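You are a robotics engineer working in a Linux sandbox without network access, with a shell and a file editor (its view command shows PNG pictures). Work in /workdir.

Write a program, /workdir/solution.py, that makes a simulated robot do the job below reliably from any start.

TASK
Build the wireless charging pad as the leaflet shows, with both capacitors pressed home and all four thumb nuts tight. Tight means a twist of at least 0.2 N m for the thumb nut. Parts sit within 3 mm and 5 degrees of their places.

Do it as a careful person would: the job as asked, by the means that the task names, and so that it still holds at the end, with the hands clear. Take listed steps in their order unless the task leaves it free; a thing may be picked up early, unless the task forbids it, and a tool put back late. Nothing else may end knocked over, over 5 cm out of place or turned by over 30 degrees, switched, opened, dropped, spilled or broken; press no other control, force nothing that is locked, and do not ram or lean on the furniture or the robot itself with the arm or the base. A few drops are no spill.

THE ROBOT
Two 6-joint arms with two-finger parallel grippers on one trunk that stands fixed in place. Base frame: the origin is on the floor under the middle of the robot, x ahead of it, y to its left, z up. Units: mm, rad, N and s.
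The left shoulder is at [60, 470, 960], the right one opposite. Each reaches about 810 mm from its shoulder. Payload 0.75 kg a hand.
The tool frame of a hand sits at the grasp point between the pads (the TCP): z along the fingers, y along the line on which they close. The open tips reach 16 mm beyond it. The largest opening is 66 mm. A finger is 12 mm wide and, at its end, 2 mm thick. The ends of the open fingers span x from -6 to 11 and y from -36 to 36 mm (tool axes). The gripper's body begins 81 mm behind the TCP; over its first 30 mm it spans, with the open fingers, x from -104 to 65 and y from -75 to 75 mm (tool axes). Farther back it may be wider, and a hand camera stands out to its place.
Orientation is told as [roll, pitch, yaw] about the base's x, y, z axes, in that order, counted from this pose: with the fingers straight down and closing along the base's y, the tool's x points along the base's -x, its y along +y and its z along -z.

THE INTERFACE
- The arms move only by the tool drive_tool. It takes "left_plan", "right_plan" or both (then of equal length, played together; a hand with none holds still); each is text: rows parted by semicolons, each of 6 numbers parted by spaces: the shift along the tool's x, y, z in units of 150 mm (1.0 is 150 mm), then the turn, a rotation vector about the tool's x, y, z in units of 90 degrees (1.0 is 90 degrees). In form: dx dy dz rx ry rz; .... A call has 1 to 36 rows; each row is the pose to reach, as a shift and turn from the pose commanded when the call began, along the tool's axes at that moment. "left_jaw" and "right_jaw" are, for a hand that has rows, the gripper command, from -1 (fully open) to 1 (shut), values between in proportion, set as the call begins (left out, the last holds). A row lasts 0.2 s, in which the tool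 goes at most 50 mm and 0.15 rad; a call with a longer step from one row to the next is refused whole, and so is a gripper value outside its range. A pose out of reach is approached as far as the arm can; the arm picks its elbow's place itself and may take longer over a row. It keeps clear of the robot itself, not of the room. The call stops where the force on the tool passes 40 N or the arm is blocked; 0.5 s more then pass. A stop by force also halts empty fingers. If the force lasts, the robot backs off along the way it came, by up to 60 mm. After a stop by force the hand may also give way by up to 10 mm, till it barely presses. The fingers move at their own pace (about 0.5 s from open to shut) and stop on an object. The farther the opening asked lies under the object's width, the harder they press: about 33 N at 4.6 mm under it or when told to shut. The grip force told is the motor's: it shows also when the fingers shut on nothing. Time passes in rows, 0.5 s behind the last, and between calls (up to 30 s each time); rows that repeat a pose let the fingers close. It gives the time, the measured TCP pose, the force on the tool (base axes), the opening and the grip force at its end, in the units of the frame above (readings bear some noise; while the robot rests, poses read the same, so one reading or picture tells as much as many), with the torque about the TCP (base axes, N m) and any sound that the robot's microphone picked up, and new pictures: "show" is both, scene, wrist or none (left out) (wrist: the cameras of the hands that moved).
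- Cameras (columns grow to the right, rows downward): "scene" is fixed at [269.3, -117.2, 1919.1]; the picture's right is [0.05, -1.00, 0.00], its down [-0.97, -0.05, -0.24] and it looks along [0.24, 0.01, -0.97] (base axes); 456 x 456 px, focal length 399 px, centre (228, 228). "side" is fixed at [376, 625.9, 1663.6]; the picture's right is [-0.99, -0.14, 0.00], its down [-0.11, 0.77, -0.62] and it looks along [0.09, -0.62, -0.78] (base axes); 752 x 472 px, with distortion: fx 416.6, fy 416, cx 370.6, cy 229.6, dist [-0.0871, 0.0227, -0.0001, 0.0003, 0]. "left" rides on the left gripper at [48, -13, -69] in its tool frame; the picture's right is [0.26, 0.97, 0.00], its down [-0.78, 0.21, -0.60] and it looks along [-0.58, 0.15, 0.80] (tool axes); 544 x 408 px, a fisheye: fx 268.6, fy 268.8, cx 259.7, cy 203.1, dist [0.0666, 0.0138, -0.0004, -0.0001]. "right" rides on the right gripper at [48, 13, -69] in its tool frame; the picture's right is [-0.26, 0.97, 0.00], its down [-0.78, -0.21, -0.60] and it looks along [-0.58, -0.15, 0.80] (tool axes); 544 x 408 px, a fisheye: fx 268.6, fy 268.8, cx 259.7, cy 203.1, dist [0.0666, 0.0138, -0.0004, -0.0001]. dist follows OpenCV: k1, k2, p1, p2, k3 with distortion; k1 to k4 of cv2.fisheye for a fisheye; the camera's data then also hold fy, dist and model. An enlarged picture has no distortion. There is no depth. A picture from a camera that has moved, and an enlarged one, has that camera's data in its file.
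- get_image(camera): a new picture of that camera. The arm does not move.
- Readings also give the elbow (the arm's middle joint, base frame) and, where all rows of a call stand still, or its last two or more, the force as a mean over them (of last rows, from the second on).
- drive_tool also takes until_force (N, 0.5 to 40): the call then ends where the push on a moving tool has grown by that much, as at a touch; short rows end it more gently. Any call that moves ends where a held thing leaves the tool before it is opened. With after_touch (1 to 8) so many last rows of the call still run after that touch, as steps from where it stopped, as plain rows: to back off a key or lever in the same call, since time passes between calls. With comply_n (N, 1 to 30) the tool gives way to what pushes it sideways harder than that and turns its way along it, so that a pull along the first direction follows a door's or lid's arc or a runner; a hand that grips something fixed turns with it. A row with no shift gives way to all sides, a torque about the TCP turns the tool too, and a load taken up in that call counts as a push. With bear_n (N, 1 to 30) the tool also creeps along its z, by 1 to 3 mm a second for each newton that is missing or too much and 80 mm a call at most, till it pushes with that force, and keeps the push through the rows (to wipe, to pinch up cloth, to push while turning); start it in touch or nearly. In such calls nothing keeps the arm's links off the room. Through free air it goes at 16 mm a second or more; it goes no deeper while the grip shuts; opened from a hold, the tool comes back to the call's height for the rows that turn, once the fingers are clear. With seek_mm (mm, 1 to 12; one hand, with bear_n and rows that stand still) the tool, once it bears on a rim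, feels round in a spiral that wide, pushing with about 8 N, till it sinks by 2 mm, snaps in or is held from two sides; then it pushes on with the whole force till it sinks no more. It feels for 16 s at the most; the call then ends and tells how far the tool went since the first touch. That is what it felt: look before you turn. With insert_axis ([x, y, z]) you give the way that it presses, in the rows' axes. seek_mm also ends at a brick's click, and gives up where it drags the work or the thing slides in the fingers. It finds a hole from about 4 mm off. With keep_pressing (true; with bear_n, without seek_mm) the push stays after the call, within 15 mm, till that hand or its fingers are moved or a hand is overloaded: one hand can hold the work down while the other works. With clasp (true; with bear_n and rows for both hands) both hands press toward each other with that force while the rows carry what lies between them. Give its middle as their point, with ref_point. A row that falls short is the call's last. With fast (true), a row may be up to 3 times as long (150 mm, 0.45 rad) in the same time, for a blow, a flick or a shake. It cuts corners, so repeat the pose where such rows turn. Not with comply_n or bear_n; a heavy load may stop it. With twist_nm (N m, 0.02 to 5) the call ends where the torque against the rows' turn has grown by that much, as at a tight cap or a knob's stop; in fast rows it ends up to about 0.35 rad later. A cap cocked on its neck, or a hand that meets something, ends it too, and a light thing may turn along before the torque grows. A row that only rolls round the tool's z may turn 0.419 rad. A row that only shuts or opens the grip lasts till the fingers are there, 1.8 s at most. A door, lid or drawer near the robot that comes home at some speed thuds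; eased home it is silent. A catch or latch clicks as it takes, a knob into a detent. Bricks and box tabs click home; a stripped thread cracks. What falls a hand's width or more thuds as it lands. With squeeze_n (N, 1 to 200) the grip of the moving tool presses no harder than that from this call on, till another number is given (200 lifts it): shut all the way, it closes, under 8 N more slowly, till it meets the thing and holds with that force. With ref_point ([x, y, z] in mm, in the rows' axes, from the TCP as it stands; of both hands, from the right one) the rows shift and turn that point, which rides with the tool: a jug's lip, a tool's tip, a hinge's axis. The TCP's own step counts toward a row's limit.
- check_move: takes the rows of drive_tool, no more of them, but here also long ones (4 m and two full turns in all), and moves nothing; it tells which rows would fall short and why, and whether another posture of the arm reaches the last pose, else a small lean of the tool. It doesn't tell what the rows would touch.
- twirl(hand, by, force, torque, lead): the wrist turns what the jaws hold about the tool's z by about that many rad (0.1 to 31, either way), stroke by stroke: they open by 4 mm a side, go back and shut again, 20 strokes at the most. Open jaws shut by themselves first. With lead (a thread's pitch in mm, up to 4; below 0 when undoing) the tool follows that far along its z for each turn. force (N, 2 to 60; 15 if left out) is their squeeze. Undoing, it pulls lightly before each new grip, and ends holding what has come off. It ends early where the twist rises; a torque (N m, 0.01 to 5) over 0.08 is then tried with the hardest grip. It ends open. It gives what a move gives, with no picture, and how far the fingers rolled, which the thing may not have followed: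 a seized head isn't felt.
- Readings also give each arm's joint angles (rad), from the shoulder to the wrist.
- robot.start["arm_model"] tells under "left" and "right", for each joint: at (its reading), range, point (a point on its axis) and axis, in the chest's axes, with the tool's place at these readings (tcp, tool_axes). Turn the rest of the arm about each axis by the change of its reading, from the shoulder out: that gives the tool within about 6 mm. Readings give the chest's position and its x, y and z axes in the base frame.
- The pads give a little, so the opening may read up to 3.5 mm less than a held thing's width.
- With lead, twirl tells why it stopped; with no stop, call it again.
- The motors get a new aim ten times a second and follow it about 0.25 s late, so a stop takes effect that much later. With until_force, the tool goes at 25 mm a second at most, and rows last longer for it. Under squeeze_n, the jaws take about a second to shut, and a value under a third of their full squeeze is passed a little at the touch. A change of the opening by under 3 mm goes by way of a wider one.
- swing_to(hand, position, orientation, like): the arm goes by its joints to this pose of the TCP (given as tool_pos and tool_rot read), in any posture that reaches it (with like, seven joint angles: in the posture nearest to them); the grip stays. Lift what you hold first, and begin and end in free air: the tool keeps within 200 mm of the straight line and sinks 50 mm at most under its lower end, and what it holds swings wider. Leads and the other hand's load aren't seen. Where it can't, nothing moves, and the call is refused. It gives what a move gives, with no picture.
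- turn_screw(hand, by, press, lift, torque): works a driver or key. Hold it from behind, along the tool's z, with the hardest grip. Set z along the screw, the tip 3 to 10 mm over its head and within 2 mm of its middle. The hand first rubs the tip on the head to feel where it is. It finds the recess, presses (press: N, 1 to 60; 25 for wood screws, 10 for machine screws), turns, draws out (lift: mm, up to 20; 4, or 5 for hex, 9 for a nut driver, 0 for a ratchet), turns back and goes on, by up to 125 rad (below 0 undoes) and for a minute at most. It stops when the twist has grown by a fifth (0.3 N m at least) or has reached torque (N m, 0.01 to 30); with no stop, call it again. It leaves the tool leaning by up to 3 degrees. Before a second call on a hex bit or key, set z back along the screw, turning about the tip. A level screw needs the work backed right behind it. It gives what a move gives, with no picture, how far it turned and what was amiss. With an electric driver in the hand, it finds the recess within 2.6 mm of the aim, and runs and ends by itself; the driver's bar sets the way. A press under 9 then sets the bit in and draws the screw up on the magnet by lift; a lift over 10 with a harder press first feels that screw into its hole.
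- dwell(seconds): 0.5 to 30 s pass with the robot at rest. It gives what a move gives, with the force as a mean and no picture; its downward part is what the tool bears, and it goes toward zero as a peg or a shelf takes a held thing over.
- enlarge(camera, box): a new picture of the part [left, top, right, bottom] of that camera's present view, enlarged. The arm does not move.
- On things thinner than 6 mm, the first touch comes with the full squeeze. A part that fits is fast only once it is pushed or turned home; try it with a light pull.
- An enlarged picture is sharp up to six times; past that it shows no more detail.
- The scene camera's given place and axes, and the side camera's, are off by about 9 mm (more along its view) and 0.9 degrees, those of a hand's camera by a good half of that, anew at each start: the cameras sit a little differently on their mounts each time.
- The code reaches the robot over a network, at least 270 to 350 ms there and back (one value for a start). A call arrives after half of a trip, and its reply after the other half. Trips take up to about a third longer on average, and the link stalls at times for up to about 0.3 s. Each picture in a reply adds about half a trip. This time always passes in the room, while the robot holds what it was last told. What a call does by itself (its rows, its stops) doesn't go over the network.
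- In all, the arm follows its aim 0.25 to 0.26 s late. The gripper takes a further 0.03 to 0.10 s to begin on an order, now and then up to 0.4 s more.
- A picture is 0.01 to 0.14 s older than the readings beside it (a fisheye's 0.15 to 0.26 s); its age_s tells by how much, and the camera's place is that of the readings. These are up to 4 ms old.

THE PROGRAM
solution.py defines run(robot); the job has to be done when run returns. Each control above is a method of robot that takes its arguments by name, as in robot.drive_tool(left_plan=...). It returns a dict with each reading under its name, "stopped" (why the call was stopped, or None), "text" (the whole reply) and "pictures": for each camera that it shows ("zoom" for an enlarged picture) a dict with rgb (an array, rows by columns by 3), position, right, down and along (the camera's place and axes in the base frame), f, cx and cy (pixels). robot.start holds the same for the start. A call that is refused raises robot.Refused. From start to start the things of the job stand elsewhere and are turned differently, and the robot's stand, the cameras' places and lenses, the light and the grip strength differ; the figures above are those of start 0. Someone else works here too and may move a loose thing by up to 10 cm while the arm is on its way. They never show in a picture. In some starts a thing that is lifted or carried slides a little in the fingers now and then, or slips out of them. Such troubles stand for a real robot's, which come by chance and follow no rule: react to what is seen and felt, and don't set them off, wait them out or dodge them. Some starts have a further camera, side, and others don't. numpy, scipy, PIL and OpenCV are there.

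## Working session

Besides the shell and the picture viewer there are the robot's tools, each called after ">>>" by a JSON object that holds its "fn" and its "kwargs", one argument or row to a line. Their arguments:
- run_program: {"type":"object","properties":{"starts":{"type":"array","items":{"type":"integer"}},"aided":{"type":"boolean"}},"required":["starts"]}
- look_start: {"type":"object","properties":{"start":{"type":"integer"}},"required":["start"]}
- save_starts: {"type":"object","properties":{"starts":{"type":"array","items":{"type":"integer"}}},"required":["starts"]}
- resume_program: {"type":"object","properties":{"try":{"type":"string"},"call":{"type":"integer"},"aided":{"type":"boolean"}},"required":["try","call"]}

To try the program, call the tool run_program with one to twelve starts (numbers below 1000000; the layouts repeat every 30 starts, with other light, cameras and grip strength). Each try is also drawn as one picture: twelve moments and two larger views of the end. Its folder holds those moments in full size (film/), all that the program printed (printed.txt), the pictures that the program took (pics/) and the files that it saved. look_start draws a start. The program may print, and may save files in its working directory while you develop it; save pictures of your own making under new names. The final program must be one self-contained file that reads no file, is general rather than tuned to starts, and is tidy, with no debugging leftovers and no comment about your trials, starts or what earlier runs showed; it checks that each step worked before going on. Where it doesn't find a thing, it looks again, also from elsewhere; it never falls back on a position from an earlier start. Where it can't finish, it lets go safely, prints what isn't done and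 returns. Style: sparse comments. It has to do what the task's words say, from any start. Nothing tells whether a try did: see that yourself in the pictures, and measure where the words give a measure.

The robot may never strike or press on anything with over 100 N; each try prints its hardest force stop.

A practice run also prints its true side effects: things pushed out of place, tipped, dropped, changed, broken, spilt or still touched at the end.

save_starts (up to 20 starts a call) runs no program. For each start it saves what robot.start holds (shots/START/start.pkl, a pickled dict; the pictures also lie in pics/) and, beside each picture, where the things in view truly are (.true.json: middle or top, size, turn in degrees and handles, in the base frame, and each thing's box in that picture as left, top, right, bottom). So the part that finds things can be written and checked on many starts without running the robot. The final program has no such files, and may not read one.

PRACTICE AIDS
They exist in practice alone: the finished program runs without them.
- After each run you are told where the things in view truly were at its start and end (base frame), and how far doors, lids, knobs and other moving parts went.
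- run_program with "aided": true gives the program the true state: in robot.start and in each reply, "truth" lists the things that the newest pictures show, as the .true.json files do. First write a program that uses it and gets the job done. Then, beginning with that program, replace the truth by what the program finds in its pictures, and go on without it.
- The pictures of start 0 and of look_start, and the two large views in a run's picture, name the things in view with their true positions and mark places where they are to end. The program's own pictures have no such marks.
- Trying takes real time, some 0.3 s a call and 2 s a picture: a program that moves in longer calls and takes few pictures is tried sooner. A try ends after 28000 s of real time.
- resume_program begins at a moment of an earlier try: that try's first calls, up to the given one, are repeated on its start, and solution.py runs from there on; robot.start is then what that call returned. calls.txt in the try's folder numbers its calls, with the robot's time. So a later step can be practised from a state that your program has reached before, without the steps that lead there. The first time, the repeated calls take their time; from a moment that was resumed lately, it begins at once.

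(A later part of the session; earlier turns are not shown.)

```bash
cd /workdir && sed -n 430,470p src/70_work.py; cat src/60_job.py src/dev.py
```

```text
    def build(self):
        bench = self.bench
        if not bench.fixtures:  # dev
            self.persist(lambda: all(arm.synced for arm in self.arms), lambda: [arm.sync() for arm in self.arms], 3, 'the arms do not move')
        self.persist(lambda: bench.fixtures, self.get_bearings, 4, 'the base and the trays were not found')
        goal = bench.work_place()
        if not any(part.seat is not None for part in bench.parts):  # dev
            self.persist(lambda: not bench.in_the_way(bench.lane_to(goal), 6), lambda: self.clear_lane(goal), 20, 'there is no room for the base')
            self.persist(lambda: gap(bench.base, goal) < 12, lambda: self.slide_base(goal), 5, 'the base could not be drawn within reach')
        for kind in stages(self):
            self.persist(lambda: bench.complete(kind), lambda: self.mount_next(kind), 10 + 8 * len(kind.seats), 'not every %s is fitted' % kind.name)

    def withdraw(self):
        """Leaves the hands empty and clear of the work."""
        for _ in range(3):
            try:
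                if self.shaken:
                    self.recover()
                for arm in self.arms:
                    self.park(arm)
                return
            except (Trouble, self.robot.Refused) as trouble:
                log('TROUBLE', trouble)
                self.shaken, self.bench.lost = True, False
        print('Not done: the hands could not be withdrawn.')


def run(robot):
    job = resume(robot) or Job(Spy(robot))
    watch(job)
    try:
        job.build()
    except Trouble as trouble:
        print('Not done: %s.' % trouble)
    checkpoint(job)
    job.withdraw()
    log('END')


# ---------------------------------------------------------------- moving about and looking

HEADROOM, TALLEST = 18., 50.
SURVEY = [(-190, 30), (-160, 230), (-30, 230), (120, 250), (140, 440), (-10, 440), (-160, 440)]
ROUND_THE_BASE = [(0, .45, 0, 260), (-.9, 0, 0, 220), (-.5, .3, -.25, 230), (0, 0, 0, 190), (.7, .3, .25, 230), (1.3, 0, 0, 260)]


def outward(arm):
    return np.sign(SHOULDER[arm.side][1])


def bearing(arm, point):
    x, y = point[:2] - SHOULDER[arm.side][:2]
    return np.arctan2(y, x)


def looking_at(arm, point, distance, turn=0., lean=0., cant=0., high=.33):
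    """A pose from which the hand's camera sees the point, so high over the picture's middle."""
    heading = bearing(arm, point)
    for extra in np.arange(0, .7, .05):
        T = pose(R=rot_exp(rot_z(heading) @ (0, -extra, 0))) @ tool_at((0, 0, 0), heading + turn, lean, cant)
        T = shifted(T, point - apply(T @ arm.mount, unit(np.array([0, -high, 1])) * distance))
        if arm.joints_for(T)[2] > .6:
            break
    return within_reach(arm.side, T)


def view_from(arm):
    view = View(arm.picture, arm.tool @ arm.mount, [(fingers(arm.width), arm.tool)], arm.gain)
    view.arm, view.joints = arm, arm.q
    return view


def corrected(view):
    """The view as the arm's latest calibration has it."""
    arm, view = view.arm, copy.copy(view)
    tool = arm.root @ fk(arm.side, view.joints + arm.offset)
    view.camera, view.others, view.gain = tool @ arm.mount, [(view.others[0][0], tool)], np.float32(arm.gain)
    return view


def level_base(T):
    return flat(*T[:2, 3], BENCH + PLATE, yaw_of(T))


def roughly(view, shape, T, steps):
    """Of the pose nudged by each of some steps, the one that suits the view best."""
    outline, poses = Outline(view, shape, T, 120, True), [nudged(T, step) for step in steps]
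    return poses[outline.scores(poses, 3.).argmax()] if len(outline) > 8 else T


def level_steps(shift, step, turn):
    return np.insert(grid(steps_to(shift, step), steps_to(shift, step), steps_to(turn, 4) * DEG), [2, 2, 2], 0, 1)


class Scout:
    """Takes the hands over the bench, and finds out what is on it."""

    def __init__(self, robot):
        self.robot, self.bench = robot, Bench()
        self.arms = [Arm(robot, side) for side in SHOULDER]

    def fly(self, arm, goal, grip=None, **options):
        """Goes up, over everything and down."""
        side, cloud = arm.side, hand_points(66.)
        if grip:
            cloud = np.vstack([cloud, apply(grip.held, grip.part.kind.shape.points[::3])])
        poses = np.array([arm.tool] + way(side, arm.tool, goal, 34.))
        room = (cloud @ poses[:, 2, :3].T + poses[:, 2, 3]).min(0) - BENCH - TALLEST
        if self.bench.fixtures:
            room = np.minimum(room, self.bench.relief(grip and grip.part).clearance(poses, cloud, 12))
        rows = np.arange(len(poses))
        heights = (poses[:, 2, 3] + np.maximum(HEADROOM - room, 0) - 12 * np.abs(rows[:, None] - rows)).max(1)
        over = [within_reach(side, raised(T, z - T[2, 3])) for T, z in zip(poses, heights)]
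        arm.follow(way(side, arm.tool, over[0], 30.) + over[1:] + way(side, over[-1], goal, 20.), **options)

    def park(self, arm):
        if not arm.parked:
            self.fly(arm, tool_at((300, 450 * outward(arm), 1000)))
            arm.parked = True

    def visit(self, arm, goal, grip=None, **options):
        """Goes to the goal and takes a picture."""
        for other in self.arms:
            if other is not arm:
                self.park(other)
        self.fly(arm, goal, grip, look=True, **options)
        if not alike(arm.tool, goal, 20., .12):
            arm.synced = False
            raise Trouble('the %s arm did not arrive' % arm.side)
        return view_from(arm)

    def look_from(self, arm, T):
        if self.bench.fixtures:
            T = within_reach(arm.side, raised(T, max(25 - self.bench.relief().clearance([T], hand_points(66.), 15)[0], 0)))
        return self.visit(arm, T, jaw=66.)

    def survey(self, arm, centre, scatter=0.):
        views = []
        for x, y in SURVEY + np.random.normal(0, scatter, (len(SURVEY), 2)):
            point = np.array([centre[0] + x, centre[1] + y * outward(arm), BENCH + PLATE])
            views.append(self.look_from(arm, looking_at(arm, point, 310, -bearing(arm, point) - .25 * outward(arm), high=.5)))
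        return views

    def sight_base(self, arm):
        """Finds the fingers and the bare base from high up."""
        for x, y in [(490, 0), (520, 60), (520, -60), (440, 0)]:
            self.look_from(arm, looking_at(arm, np.array([x, y, BENCH]), 370, .5 * outward(arm)))
            arm.fingers = find_fingers(arm, [arm.picture, self.robot.start['pictures'][arm.side]])
            arm.mount = inv(arm.fingers.pose) @ arm.told_mount
            view = view_from(arm)
            fit = find_base(view, (x, y), 200, np.arange(0, 360, 4) * DEG)
            log('first sight', arm.side, 'fingers', arm.fingers.support, fit and fit.support)
            if fit:
                return view, fit
        raise Trouble('the base was not found')

    def get_bearings(self):
        """Learns the arms' errors from the base and the trays, and finds all the parts."""
        bench, sightings, views, base = self.bench, [], [], None
        for count, arm in enumerate(self.arms, 1):
            view, fit = self.sight_base(arm)
            sightings.append((arm, view, BASE, fit))
            base = calibrate(self.arms[:count], sightings, {BASE: level_base(fit.pose) if base is None else base})[BASE]
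            for turn, lean, cant, distance in ROUND_THE_BASE:
                view = self.look_from(arm, looking_at(arm, apply(base, (10, 0, 0)), distance, turn * outward(arm), lean, cant * outward(arm)))
                fit = find_base(view, base[:2, 3], 40, yaw_of(base) + steps_to(6, 3) * DEG)
                log('sight', fit and fit.support, fit and difference(fit.pose, base) * K)
                if fit:
                    sightings.append((arm, view, BASE, fit))
                    base = calibrate(self.arms[:count], sightings, {BASE: base})[BASE]
            own = [corrected(view).among([(BASE, base)]) for seer, view, _, _ in sightings if seer is arm]
            if len(own) < 6:
                raise Trouble('the base did not stay where it was')
            arm.gain = white_balance(own, base)
            views += self.survey(arm, apply(base, (24, 0, 0)))
        views = [corrected(view).among([(BASE, base)]) for view in views]
        fixtures = find_fixtures(views, base[:2, 3])
        for view in views:
            tray = min(TRAYS, key=lambda tray: norm(apply(fixtures[tray], tray.balls[0, :3]) - view.eye))
            fit = Fit([view.among([(TABLE, fixtures[TABLE])])], tray, fixtures[tray], belief(20, 20, 20, .1, .1, .1), 6.)
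            if fit.support > .4 and fit.count > 120:
                sightings.append((view.arm, view, tray, fit))
        fixtures.update(calibrate(self.arms, sightings, {BASE: base, **{tray: fixtures[tray] for tray in TRAYS}}))
        bench.base, bench.fixtures = fixtures.pop(BASE), {**fixtures, BACKDROP: fixtures[TABLE], STAND: np.eye(4)}
        views = [corrected(view) for view in views]
        for kind in (COIL, COVER, CAPACITOR, NUT, SPACER, BAR):
            self.detect(views, kind, fixtures[TABLE][:2, 3], (260, 600))

    def detect(self, views, kind, centre, half):
        """Adds the missing parts of a kind that the views show in an area."""
        bench = self.bench
        keep_out = Relief(bench.fixtures[TABLE][:3, 3]).plus([(BACKDROP, bench.fixtures[BACKDROP])])
        views, relief = [view.among(bench.shapes()) for view in views], bench.relief(BACKDROP, STAND, *bench.loose())
        known = [part for part in bench.parts if part.kind is kind]
        fits = find_parts(views, kind, len(kind.seats) - len(known), centre, half, relief, keep_out, known)
        log('found', kind.name, *['%.2f/%.2f %s' % (fit.support, fit.merit, where(fit.pose)) for fit in fits])
        [snap('found', fit, kind, fit.pose, []) for fit in fits]  # dev
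        found = [Part(kind, fit.pose, fit.flat) for fit in fits]
        bench.parts += found
        return found

    def search(self, kind):
        table = self.bench.fixtures[TABLE][:2, 3]
        self.detect([view for arm in self.arms for view in self.survey(arm, table, 25.)], kind, table, (260, 600))

    def look_round(self, point):
        arm = min(self.arms, key=lambda arm: norm(point - SHOULDER[arm.side]))
        return [self.look_from(arm, looking_at(arm, point, 260, turn, high=.4)) for turn in (-.8, 0, .8)]

    def find_again(self, part, views=None):
        """Looks round the place at which a part was last known."""
        self.bench.parts.remove(part)
        point = np.r_[part.pose[:2, 3], BENCH + PLATE]
        for found in self.detect(views or self.look_round(point), part.kind, point, 140):
            found.fresh = True

    def refit(self, part, views):
        """Brings a loose part's pose up to date from close by. False if it isn't there."""
        kind = part.kind
        views = [view.among(self.bench.shapes(part)) for view in views]
        prior = belief(5, 5, .3, .004, .004, .3) if part.flat else belief(3, 3, 2, .08, .08, .1)
        rough = roughly(views[0], kind.shape, part.pose, level_steps(9, 1.5, 0 if kind.round and part.pose[2, 2] > .9 else 12))
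        fit = max((Fit(views, kind.shape, T, prior, 5., doubtful=True) for T in (part.pose, rough)), key=lambda fit: fit.support)
        log('refit', kind.name, '%.2f' % fit.support, fit.count, part.flat, difference(kind.nearest(fit.pose, part.pose), part.pose) * K)
        snap('refit', fit, kind, part.pose, views, flat=part.flat)
        there, part.fresh = fit.support > (.3 if part.fresh else .48), False
        if there:
            part.pose = tidy(kind, fit.pose)
        return there

    def fit_base(self, view):
        """The base as the view shows it."""
        bench, prior = self.bench, belief(2, 2, 1, .005, .005, .02)
        shape, view = bench.assembly(view)
        fit = Fit([view], shape, bench.base, prior, 5.)
        if fit.support < .5 and fit.count > 60:
            other = Fit([view], shape, roughly(view, shape, bench.base, level_steps(15, 1.5, 8)), prior, 5.)
            fit = other if other.support > fit.support + .1 else fit
        log('base %.2f' % fit.support, fit.count, difference(fit.pose, bench.base) * K)
        snap('base', fit, None, bench.base, [view], firm=[(p.kind.name, p.seat) for p in bench.parts if p.seat is not None])
        if fit.count > 60 and fit.support > .35:
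            bench.move_base(level_base(fit.pose))
            return fit.pose
        if fit.count > 60 and fit.support < .25 and not bench.just_found:
            bench.lost = True
            raise Trouble('the base is not where it was')
        return bench.base

    def find_base_again(self):
        bench = self.bench
        arm = min(self.arms, key=lambda arm: norm(bench.base[:3, 3] - SHOULDER[arm.side]))
        shape, view = bench.assembly(self.look_from(arm, looking_at(arm, apply(bench.base, (24, 0, 0)), 350, np.random.uniform(-.8, .8))))
        starts = [roughly(view, shape, nudged(bench.base, turn), level_steps(110, 4, 0)) for turn in level_steps(0, 1, 36)]
        fit = max((Fit([view], shape, T, belief(20, 20, 3, .02, .02, .2)) for T in starts + [bench.base]), key=lambda fit: fit.support)
        log('base again %.2f' % fit.support, fit.count, difference(fit.pose, bench.base) * K)
        if fit.support < .35:
            raise Trouble('the base was not found')
        bench.move_base(level_base(fit.pose))
        bench.lost, bench.just_found = False, True
import pickle, time, sys, os, traceback
np.set_printoptions(precision=2, suppress=True, linewidth=200)


class Spy:
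    """Development wrapper: logs each call with its reply, pictures apart."""
    def __init__(self, robot):
        self.tag = None; self.r = robot; self.start = robot.start; self.Refused = robot.Refused; self.n = 0
        self.f = open('log.pkl', 'wb'); self.keep('start', {}, robot.start); self.t0 = time.time(); self.tag = None
    def keep(self, name, kw, r):
        r = dict(r); P = {}
        for k, p in (r.get('pictures') or {}).items():
            P[k] = dict(p); P[k]['rgb'] = cv2.imencode('.jpg', p['rgb'][:, :, ::-1], [1, 97, cv2.IMWRITE_JPEG_SAMPLING_FACTOR, cv2.IMWRITE_JPEG_SAMPLING_FACTOR_444])[1]
        r['pictures'] = P
        pickle.dump(dict(n=self.n, name=name, kw=kw, r=r, tag=getattr(self, 'tag', None)), self.f); self.f.flush()
    def __getattr__(self, name):
        def call(**kw):
            r = getattr(self.r, name)(**kw); self.n += 1; self.keep(name, kw, r)
            if r.get('heard'): log('HEARD', r['heard'])
            return r
        return call


def load_log(path):
    out = []
    with open(path, 'rb') as f:
        while True:
            try: e = pickle.load(f)
            except Exception: return out
            out.append(e)


def pic_of(e, k):
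    p = dict(e['r']['pictures'][k]); p['rgb'] = cv2.imdecode(p['rgb'], 1)[:, :, ::-1].copy(); return p


K = np.array([1, 1, 1, 57.3, 57.3, 57.3]); JOB = None; OUT = None; RESUME = None; LAST = None; STAGES = None; CAP = 1e9
def watch(job):
    global JOB, OUT
    JOB = job; OUT = open('out.txt', 'w', buffering=1); os.makedirs('snaps', exist_ok=True)
def fmt(v):
    if isinstance(v, np.ndarray): return '[' + ' '.join('%.1f' % x for x in v.ravel()) + ']'
    return '%.2f' % v if isinstance(v, float) else str(v)
def log(*a):
    if JOB: print('%d t%.0f' % (JOB.robot.n, max(x.reply['time'] for x in JOB.arms)), *map(fmt, a), file=OUT)
def where(T): return '(%.0f,%.0f,%.0f t%.0f)' % (*T[:3, 3], tilt_of(T) / DEG)
def show(h):
    return '%s%s w%.0f l%.0f q%.2f g%.0f' % (h.arm.side[0], where(h.part), h.width, np.arccos(-h.tool[2, 2]) / DEG, h.arm.joints_for(h.tool)[2], (h.opening - h.width) / 2)
def pack(v):
    d = dict(v.__dict__); d.pop('arm', None); d['rgb'] = cv2.imencode('.jpg', v.rgb, [1, 98, cv2.IMWRITE_JPEG_SAMPLING_FACTOR, cv2.IMWRITE_JPEG_SAMPLING_FACTOR_444])[1]
    names = {id(getattr(x, 'shape', x)): k for k, x in NAMED().items()}
    d['others'] = [(names.get(id(s), ('fingers', abs(s.solids[0][1][1, 0, 1]) * 2)), T) for s, T in v.others]; return d
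def snap(name, fit, kind, guess, views, **extra):
    if not JOB: return
    if views:
        with open('snaps/ctx.pkl', 'ab') as f: pickle.dump(dict(name=name, n=JOB.robot.n, kind=kind and kind.name, guess=guess, pose=fit.pose, support=fit.support, views=[pack(v) for v in views], **extra), f)
    if not fit.outlines: return
    o = fit.outlines[0]; v = o.view; im = np.uint8(255 * (np.clip(v.rgb * v.gain, 0, 255) / 255.) ** .8)[:, :, ::-1]
    im = cv2.resize(im, None, fx=2, fy=2, interpolation=cv2.INTER_CUBIC); px = v.project(apply(fit.pose, o.points)); e, _ = o.errors(fit.pose)
    for p, m, x in zip(px, o.merit, e):
        cv2.circle(im, tuple(np.round(((p + .5) * 2 - .5) * 8).astype(int)), 6, (0, 255, 0) if m > 0 and abs(x) < .8 else (0, 200, 255) if m > 0 else (255, 0, 255), -1, cv2.LINE_AA, 3)
    if name != 'base':
        c = (px.min(0) + px.max(0)); h = max(int((px.max(0) - px.min(0)).max()) + 30, 90); im = cv2.getRectSubPix(im, (2 * h, 2 * h), tuple(map(float, c)))
    JOB.snaps = getattr(JOB, 'snaps', 0) + 1
    cv2.imwrite('snaps/%04d_%s_%d.jpg' % (JOB.robot.n, name, JOB.snaps), im, [1, 88])
class Pk(pickle.Pickler):
    def persistent_id(s, o):
        if isinstance(o, Spy): return 'robot'
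        if isinstance(o, (Shape, Kind)):
            for k, v in NAMED().items():
                if v is o: return k
class Uk(pickle.Unpickler):
    def persistent_load(s, k): return s.robot if k == 'robot' else NAMED()[k]
def NAMED():
    return {'BASE': BASE, 'T0': TRAYS[0], 'T1': TRAYS[1], 'TABLE': TABLE, 'FLOOR': FLOOR, 'BACKDROP': BACKDROP, 'HANDLE': HANDLE, 'STAND': STAND, **{k.name: k for k in LEAFLET_ORDER}}
def state_of(job):
    arms = [{k: v for k, v in a.__dict__.items() if k not in ('robot', 'reply', 'picture', 'fingers')} for a in job.arms]
    return dict(arms=arms, base=job.bench.base, fixtures=job.bench.fixtures, parts=[p.__dict__ for p in job.bench.parts], n=job.robot.n,
                extra={k: v for k, v in job.__dict__.items() if k not in ('robot', 'arms', 'bench', 'grip')})
def checkpoint(job):
    with open('snaps/state%04d.pkl' % job.robot.n, 'wb') as f: Pk(f).dump(state_of(job))
    log('CHECKPOINT')
def restore(job, path):
    u = Uk(open(path, 'rb')); u.robot = job.robot; s = u.load()
    for a, d in zip(job.arms, s['arms']): a.__dict__.update(d)
    job.bench.base, job.bench.fixtures = s['base'], s['fixtures']; job.bench.parts = []; job.__dict__.update(s['extra'])
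    for d in s['parts']: p = Part(None, None); p.__dict__.update(d); job.bench.parts.append(p)
    job.robot.n = s['n']; return job
def resume(robot):
    if RESUME and robot.start['time'] > 0: return restore(Job(Spy(robot)), RESUME)
def stages(job):
    if not STAGES: return LEAFLET_ORDER
    return STAGES(int(os.getcwd().split('start')[-1]))
def overdue(job): return max(x.reply['time'] for x in job.arms) > CAP
def probe(job, nut): pass
```

```bash
cd /workdir && cat src/50_plan.py src/55_bench.py src/35_relief.py
```

```text
# ---------------------------------------------------------------- planning grasps

NEVER = 1000.
REGRASP = 3.5
# The jaws' gap on each side of a part, the margin kept round them, and what it costs to work so tightly.
TIGHTNESS = [(9., 4, 0.), (5., 2, .4), (2.5, 1, 1.3)]


def skin(x, y, z, spacing):
    """Points on the surface of a box."""
    points = grid(span(*x, spacing), span(*y, spacing), span(*z, spacing))
    return points[(np.isin(points[:, 0], x) | np.isin(points[:, 1], y) | (np.isin(points[:, 2], z) & (z[0] < z[1])))]


def finger_points(levels, spacing):
    """Points round one finger at some levels along it; y counts from its pad."""
    z = (-75, -55, -45, -25, 16)
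    bounds = [np.interp(levels, z, v) for v in ((-22, -28, -28, -16, -1.5), (28, 36, 36, 17, 9), (4, 4, 4, 2, 0), (30, 31, 31, 20, 2))]
    return np.vstack([skin((x0, x1), (y0, y1), (h, h), spacing) for h, x0, x1, y0, y1 in zip(levels, *bounds)])


TIP = finger_points([16, 13.5, 11, 8, 4, 0, -4, -8], 3.5)
KNUCKLE = finger_points(span(-75, -13, 7), 7.)
PALM = np.vstack([skin((-37, 32), (-77, 77), (-110, -73), 12.), skin((26, 65), (-26, 26), (-95, -67), 12.),
                  skin((-116, -66), (-28, 28), (-135, -88), 12.)])


def both_sides(points, opening):
    return np.vstack([(points + (0, opening / 2, 0)) * (1, side, 1) for side in (-1, 1)])


def hand_points(opening):
    return np.vstack([both_sides(np.vstack([TIP, KNUCKLE]), opening), PALM])


def strain(arm, tools):
    """How awkward it is for the arm to work in each pose."""
    q = arm.joints_for(tools)
    lean, cant = np.arccos(np.clip(-tools[..., 2, 2], -1, 1)), np.abs(tools[..., 2, 1])
    cost = 3 * np.maximum(1.9 - 2 * q[..., 2], 0) ** 2 + (lean / .7) ** 2 + (cant / .2) ** 2 + .05 * q[..., 5] ** 2 + .3 * q[..., 3] ** 2
    can = ((q[..., 2] > .45) & (q[..., 2] < 2.42) & (np.abs(q[..., 3]) < 1.6) & (q[..., 4] > .45) & (q[..., 4] < 2.05)
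           & (np.abs(q[..., 5]) < 2.8) & (lean < .9) & (cant < .5))
    return np.where(can, cost, NEVER)


def crowding(relief, tools, widths):
    """For the hand in each pose, round a thing of that width: the cost of the room it has, and the gap its jaws may have."""
    cost, gaps = np.full(len(tools), NEVER), np.zeros(len(tools))
    clear = relief.clearance(tools, PALM, 8) > 4
    for width in np.unique(widths):
        for gap_, margin, price in TIGHTNESS:
            opening = min(width + 2 * gap_, 66)
            some = np.flatnonzero(clear & (widths == width) & (cost == NEVER) & (20 * np.abs(tools[:, 2, 1]) < gap_ - 1))
            sweep = np.vstack([both_sides(TIP[TIP[:, 1] < 1], w) for w in span(width, opening, 8)[:-1]] + [both_sides(TIP, opening)])
            some = some[relief.clearance(tools[some], sweep, margin) > .6]
            some = some[relief.clearance(tools[some], both_sides(KNUCKLE, opening), 4) > 2]
            cost[some], gaps[some] = price, gap_
    return cost, gaps


class Ways:
    """For each of some places of a part, each arm and each grasp: the best way to hold it there, and its cost."""

    def __init__(self, arms, relief, kind, places, grasps=None, widths=None):
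        grasps, widths = (kind.grasps, kind.widths) if grasps is None else (grasps, widths)
        self.arms, self.grasps, self.widths = arms, grasps, widths
        self.places = np.array(places).reshape(-1, 1, 4, 4) @ kind.turns
        shape = (len(places), len(arms), len(grasps))
        self.cost, self.turn, self.gap = np.full(shape, NEVER), np.zeros(shape, int), np.zeros(shape)
        where = np.argwhere(np.einsum('ptk,gk->ptg', self.places[:, :, 2, :3], grasps[:, :3, 2]) < -.6)
        tools = self.places[where[:, 0], where[:, 1]] @ grasps[where[:, 2]]
        strains = np.array([strain(arm, tools) for arm in arms]).reshape(len(arms), -1)
        some = strains.min(0) < NEVER
        where, strains = where[some], strains[:, some]
        room, gaps = crowding(relief, tools[some], widths[where[:, 2]])
        for k, total in enumerate(np.minimum(strains + room, NEVER)):
            order = np.argsort(-total)
            at = where[order, 0], k, where[order, 2]
            self.cost[at], self.turn[at], self.gap[at] = total[order], where[order, 1], gaps[order]

    def shun(self, tools):
        """Makes the ways dearer that are like those of some failed tries."""
        own = self.places[np.arange(len(self.places))[:, None, None], self.turn] @ self.grasps
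        for tool in tools:
            self.cost += 1.5 * (np.abs(own - tool) < (.2, .2, .2, 20)).all((-1, -2))
        return self

    def hold(self, place, arm, grasp):
        at = place, arm, grasp
        T = self.places[place, self.turn[at]]
        return Hold(self.arms[arm], T, T @ self.grasps[grasp], self.widths[grasp], self.gap[at])

    def best(self, arm, grasp):
        return self.hold(self.cost[:, arm, grasp].argmin(), arm, grasp)


class Hold:
    """A part's pose with the tool's pose on it."""

    def __init__(self, arm, part, tool, width, gap_):
        self.arm, self.part, self.tool, self.width = arm, part, tool, width
        self.opening = min(width + 2 * gap_, 66.)


def parking_places(relief, fixed, kind, costs, count):
    """Level, free places to set a part down on, with what each costs. Each function in costs picks so many spots."""
    points = level_grid(relief.centre, (240, 520), 0., 6.).reshape(-1, 3)
    points[:, 2] = relief.under(points)
    room = relief.room(points)
    some = (room > 13) & (np.abs(fixed.under(points) - points[:, 2]) < .1) & (fixed.under(points - (22, 0, 0)) > BENCH - 1)
    points, tight = points[some], np.clip(1.5 - room[some] / 26, 0, 1)
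    places, prices = [], []
    for cost in costs:
        price = cost(points) + tight
        for _ in range(count):
            spot = points[price.argmin()]
            if price.min() >= NEVER:
                break
            price[np.linalg.norm(points - spot, axis=1) < 30] = NEVER
            for up in kind.rests[:3] if kind in (BAR, CAPACITOR) else kind.rests[:1]:
                yaws = [0] if kind.round else np.arange(0, 180 if kind is BAR or (up[2] and kind is not COIL) else 360, 15) * DEG
                places += [flat(*spot, yaw) @ kind.lying(up) for yaw in yaws]
                prices += [1. * (kind is CAPACITOR and up[1] == 0)] * len(yaws)
    places, body = np.array(places).reshape(-1, 4, 4), kind.shape.points[::3]
    points = body @ places[:, :3, :3].transpose(0, 2, 1) + places[:, None, :3, 3]
    foot = points[..., 2].min(1, initial=NEVER)[:, None]
    free = ((relief.under(points, 6) < foot + .5) & (relief.under(points) > foot - .5)).all(1)
    return places[free], np.array(prices)[free]


def stretch(arm, points, easy=520.):
    return (np.maximum(np.linalg.norm(points[:, :2] - SHOULDER[arm.side][:2], axis=1) - easy, 0) / 110) ** 2


def plan_routes(kind, picks, seats, stops, prices):
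    """The cost of bringing each part to each seat, by way of up to three stops, and the first carry of each route."""
    grasp_cost = np.tile(kind.costs, len(seats.arms))
    goal = seats.cost.reshape(len(seats.cost), -1).T
    onward, first_stop = goal, np.full(goal.shape, -1)
    if stops is not None and len(prices):
        there = stops.cost.reshape(len(prices), -1)
        for _ in range(3):
            from_stop = (there[:, :, None] + (grasp_cost[:, None] + onward)).min(1) + REGRASP + prices[:, None]
            via = there[:, :, None] + from_stop[:, None]
            onward, first_stop = np.minimum(goal, via.min(0)), np.where(via.min(0) < goal, via.argmin(0), -1)
    totals = np.array([(pick.cost.min(0).ravel() + grasp_cost)[:, None] + onward for pick in picks])

    def carry(part, seat):
        way = totals[part, :, seat].argmin()
        stop, by = first_stop[way, seat], np.unravel_index(way, seats.cost.shape[1:])
        return picks[part].best(*by), (seats.hold(seat, *by) if stop < 0 else stops.hold(stop, *by)), stop < 0

    return np.minimum(totals.min(1), NEVER), carry


# ---------------------------------------------------------------- what is where

class Bench:
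    def __init__(self):
        self.base, self.fixtures, self.parts, self.misses = None, {}, [], []
        self.lost = self.just_found = False

    def move_base(self, T):
        self.base = T
        for part in self.parts:
            if part.seat is not None:
                part.pose = T @ part.seat

    def loose(self, kind=None):
        return [part for part in self.parts if part.seat is None and kind in (None, part.kind)]

    def free_seats(self, kind):
        taken = [part.seat for part in self.parts if part.kind is kind and part.seat is not None]
        return [seat for seat in kind.seats if all(gap(seat, other) > 10 for other in taken)]

    def complete(self, kind):
        return not self.free_seats(kind) and (kind is not NUT or all(part.tight for part in self.parts if part.kind is NUT))

    def shapes(self, *without):
        """All that is known, as (shape, pose), but for the given parts or shapes."""
        known = [(shape, T) for shape, T in [*self.fixtures.items(), (BASE, self.base)] if shape not in without and T is not None]
        return known + [(part.kind.shape, part.pose) for part in self.parts if part not in without]

    def assembly(self, view):
        """The base with what stands firm on it as one shape, and the view with all else in it."""
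        firm = [part for part in self.parts if part.seat is not None and part.kind not in (BAR, NUT)]
        solids = [s for part in firm for s in placed(part.seat, part.kind.shape.solids) if s[0] != 'tint']
        view = view.among((HANDLE if shape is COVER.shape else shape, T) for shape, T in self.shapes(BASE, *firm))
        view.veiled = any(part.kind is COVER and gap(part.pose, self.base) < 120 for part in self.parts)
        return Shape(BASE.solids + solids) if solids else BASE, view

    def relief(self, *without):
        return Relief(self.fixtures[TABLE][:3, 3]).plus(self.shapes(*without))

    def surfaces(self):
        """The relief of what parts may be set down on."""
        return self.relief(BACKDROP, STAND, *[part for part in self.parts if part.seat is None or part.kind is not COVER])

    def lane_to(self, goal):
        """The shapes that the base's plate sweeps on its way to the goal."""
        plate = Shape([block('plate', (-90, 138), (-90, 90), (0, 1))], 100.)
        return [(plate, nudged(self.base, t * difference(goal, self.base))) for t in np.linspace(0, 1, 12)]

    def work_place(self):
        """Where both arms best reach the base: at the front of the lane between the trays."""
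        table = self.fixtures[TABLE]
        yaw = yaw_of(inv(table) @ self.base)
        corners = apply(flat(0, 0, 0, yaw), PLATE_CORNERS)
        rims = [apply(inv(table) @ self.fixtures[tray], tray.corners)[:, 1] for tray in TRAYS]
        low, high = rims[1].max() - corners[:, 1].min(), rims[0].min() - corners[:, 1].max()
        origin, margin = apply(inv(table), (WORK_X, 0, BENCH)), min(14., (high - low) / 2)
        x = max(origin[0], FRONT_EDGE - np.sort(corners[:, 0])[:2].mean() - OVERHANG)
        return table @ flat(x, min(max(origin[1], low + margin), high - margin), PLATE, yaw)

    def next_carry(self, arms, kind):
        """The next part to take, how to hold it where it is and where it goes, and the seat if it goes to one."""
        parts, seats, relief = self.loose(kind), self.free_seats(kind), self.relief()
        picks = [self.ways_to_take(arms, part) for part in parts]
        goals = Ways(arms, relief, kind, [self.base @ seat for seat in seats]).shun(self.misses)
        costs, carry = plan_routes(kind, picks, goals, None, None)
        if costs[linear_sum_assignment(costs)].max() > 2 * REGRASP:
            spots = [lambda p: sum(stretch(arm, p) for arm in arms)]
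            if kind in (BAR, CAPACITOR):
                spots += [lambda p, arm=arm: stretch(arm, p, 380.) + np.abs(p[:, 1] - self.base[1, 3]) / 300 for arm in arms]
            places, prices = parking_places(relief, self.surfaces(), kind, spots, 4)
            costs, carry = plan_routes(kind, picks, goals, Ways(arms, relief, kind, places), prices)
        first = costs - 50 * np.array([[gap(part.pose, self.base @ flat(24, 0, 0)) < 115] for part in parts])
        part, seat = min(zip(*linear_sum_assignment(costs)), key=lambda pair: first[pair])
        log('routes', kind.name, costs[linear_sum_assignment(costs)])
        if costs[part, seat] >= NEVER:
            return parts[part], None, None, None
        take, leave, seated = carry(part, seat)
        return parts[part], take, leave, seats[seat] if seated else None

    def ways_to_take(self, arms, part):
        """The jaws may also close on a light part askew, and turn it as they do."""
        skews = np.array([0, -8, 8, -16, 16] if part.kind in (BAR, CAPACITOR) else [0])
        ways = Ways(arms, self.relief(part), part.kind, [nudged(part.pose, np.r_[0, 0, 0, 0, 0, a * DEG]) for a in skews])
        ways.cost += np.where((ways.gap < 4) & (skews[:, None, None] != 0), NEVER, np.abs(skews[:, None, None]) * .22)
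        return ways.shun(part.misses)

    def carry_aside(self, arms, part, keep_free=()):
        """How to take a part and set it down on a free spot nearby."""
        pick, relief = self.ways_to_take(arms, part), self.relief().plus(keep_free)
        spots = [lambda p, arm=arm: stretch(arm, p) + np.linalg.norm(p - part.pose[:3, 3], axis=1) / 250 for arm in arms]
        places, prices = parking_places(relief, self.surfaces(), part.kind, spots, 3)
        stops = Ways(arms, relief, part.kind, places)
        upset = 1 - np.abs(places[:, 2, 2])
        total = pick.cost.min(0) + part.kind.costs + stops.cost + (prices + 3 * upset)[:, None, None]
        if total.min(initial=NEVER) >= NEVER:
            return None, None
        stop, *by = np.unravel_index(total.argmin(), total.shape)
        return pick.best(*by), stops.hold(stop, *by)

    def best_stroke(self, arms, nut):
        """The arm, and the tool's poses on the base, that turn a nut farthest at a go with the least strain."""
        relief, best = self.relief(nut), (-NEVER, None, None)
        spins = nut.seat @ np.array([flat(0, 0, 0, -2 * PI * k / STEPS_A_TURN) for k in range(STEPS_A_TURN)])
        for lean in steps_to(42, 3) * DEG:
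            grasp = pinches(ALONG_Y, NUT_WIDTH, (4.5 - 3 * abs(lean),), [lean], [(0, 0, 2)])[0][0]
            tools = self.base @ spins @ grasp
            room = crowding(relief, tools, np.full(len(tools), NUT_WIDTH + 4))[0]
            for arm in arms:
                costs = np.tile(strain(arm, tools) + room, 2)
                for first, count in itertools.product(range(len(tools)), range(10, 42)):
                    merit = 4 * np.log(count) - costs[first:first + count].max() - 3 * abs(lean)
                    if merit > best[0]:
                        best = merit, arm, np.roll(spins @ grasp, -first, 0)[:count]
        if best[0] < -NEVER / 2:
            raise Trouble('a thumb nut is out of reach')
        return best[1:]

    def in_the_way(self, lane, margin):
        relief = Relief(self.fixtures[TABLE][:3, 3]).plus(lane)
        return [part for part in self.loose() if relief.under(apply(part.pose, part.kind.shape.points), margin).max() > BENCH]


# ---------------------------------------------------------------- heights

def round_kernel(radius):
    return np.uint8(np.hypot(*np.meshgrid(*[steps_to(radius, 1)] * 2)) <= radius + .3)


class Relief:
    """The height of everything on the bench, on a grid of 1 mm."""

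    def __init__(self, centre):
        self.centre, self.origin = np.round(centre[:2]), np.array([150, np.round(centre[1]) - 720])
        self.height = np.full((int(centre[0]) + 250, 1440), BENCH - 100, np.float32)
        self.grown = {}

    def plus(self, shapes):
        relief = copy.copy(self)
        relief.height, relief.grown = self.height.copy(), {}
        for shape, T in shapes:
            for (_, rings), (normals, offsets) in zip(shape.solids, shape.planes):
                cells = self.cells(apply(T, rings).reshape(-1, 3))
                (i0, j0), (i1, j1) = np.min(cells, 1), np.max(cells, 1) + 1
                x, y = np.arange(i0, i1)[:, None] + self.origin[0] - T[0, 3], np.arange(j0, j1) + self.origin[1] - T[1, 3]
                top, bottom = np.inf, -np.inf
                for (a, b, c), offset in zip(normals @ T[:3, :3].T, offsets):
                    z = (offset + .3 * np.hypot(a, b) - a * x - b * y) / (c if abs(c) > 1e-4 else 1e-4) + T[2, 3]
                    top, bottom = (np.minimum(top, z), bottom) if c > -1e-4 else (top, np.maximum(bottom, z))
                window = relief.height[i0:i1, j0:j1]
                window[:] = np.where(top > np.maximum(bottom, window), top, window)
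        return relief

    def cells(self, points):
        return tuple(np.clip((points[..., k] - self.origin[k] + .5).astype(np.int32), 0, self.height.shape[k] - 1) for k in (0, 1))

    def under(self, points, margin=0):
        """The greatest height within the margin of each point."""
        if margin not in self.grown:
            self.grown[margin] = cv2.dilate(self.height, round_kernel(margin)) if margin else self.height
        return self.grown[margin][self.cells(points)]

    def floor(self, points):
        """The height with all that is thin left out."""
        if 'floor' not in self.grown:
            self.grown['floor'] = np.maximum(cv2.morphologyEx(self.height, cv2.MORPH_OPEN, np.ones((27, 27))), BENCH)
        return self.grown['floor'][self.cells(points)]

    def room(self, points):
        """How far the surface stays level round each point."""
        if 'room' not in self.grown:
            level = (cv2.morphologyEx(self.height, cv2.MORPH_GRADIENT, np.ones((3, 3))) < .3) & (self.height > BENCH - 1)
            self.grown['room'] = cv2.distanceTransform(np.uint8(level), cv2.DIST_L2, 5)
        return self.grown['room'][self.cells(points)]

    def clearance(self, poses, cloud, margin):
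        """For each pose of a cloud of points: how far it could sink."""
        out = np.zeros(len(poses))
        for k in range(0, len(poses), 400):
            some = np.float32(poses[k:k + 400])
            points = np.float32(cloud) @ some[:, :3, :3].transpose(0, 2, 1) + some[:, None, :3, 3]
            out[k:k + 400] = (points[..., 2] - self.under(points, margin)).min(1)
        return out
```

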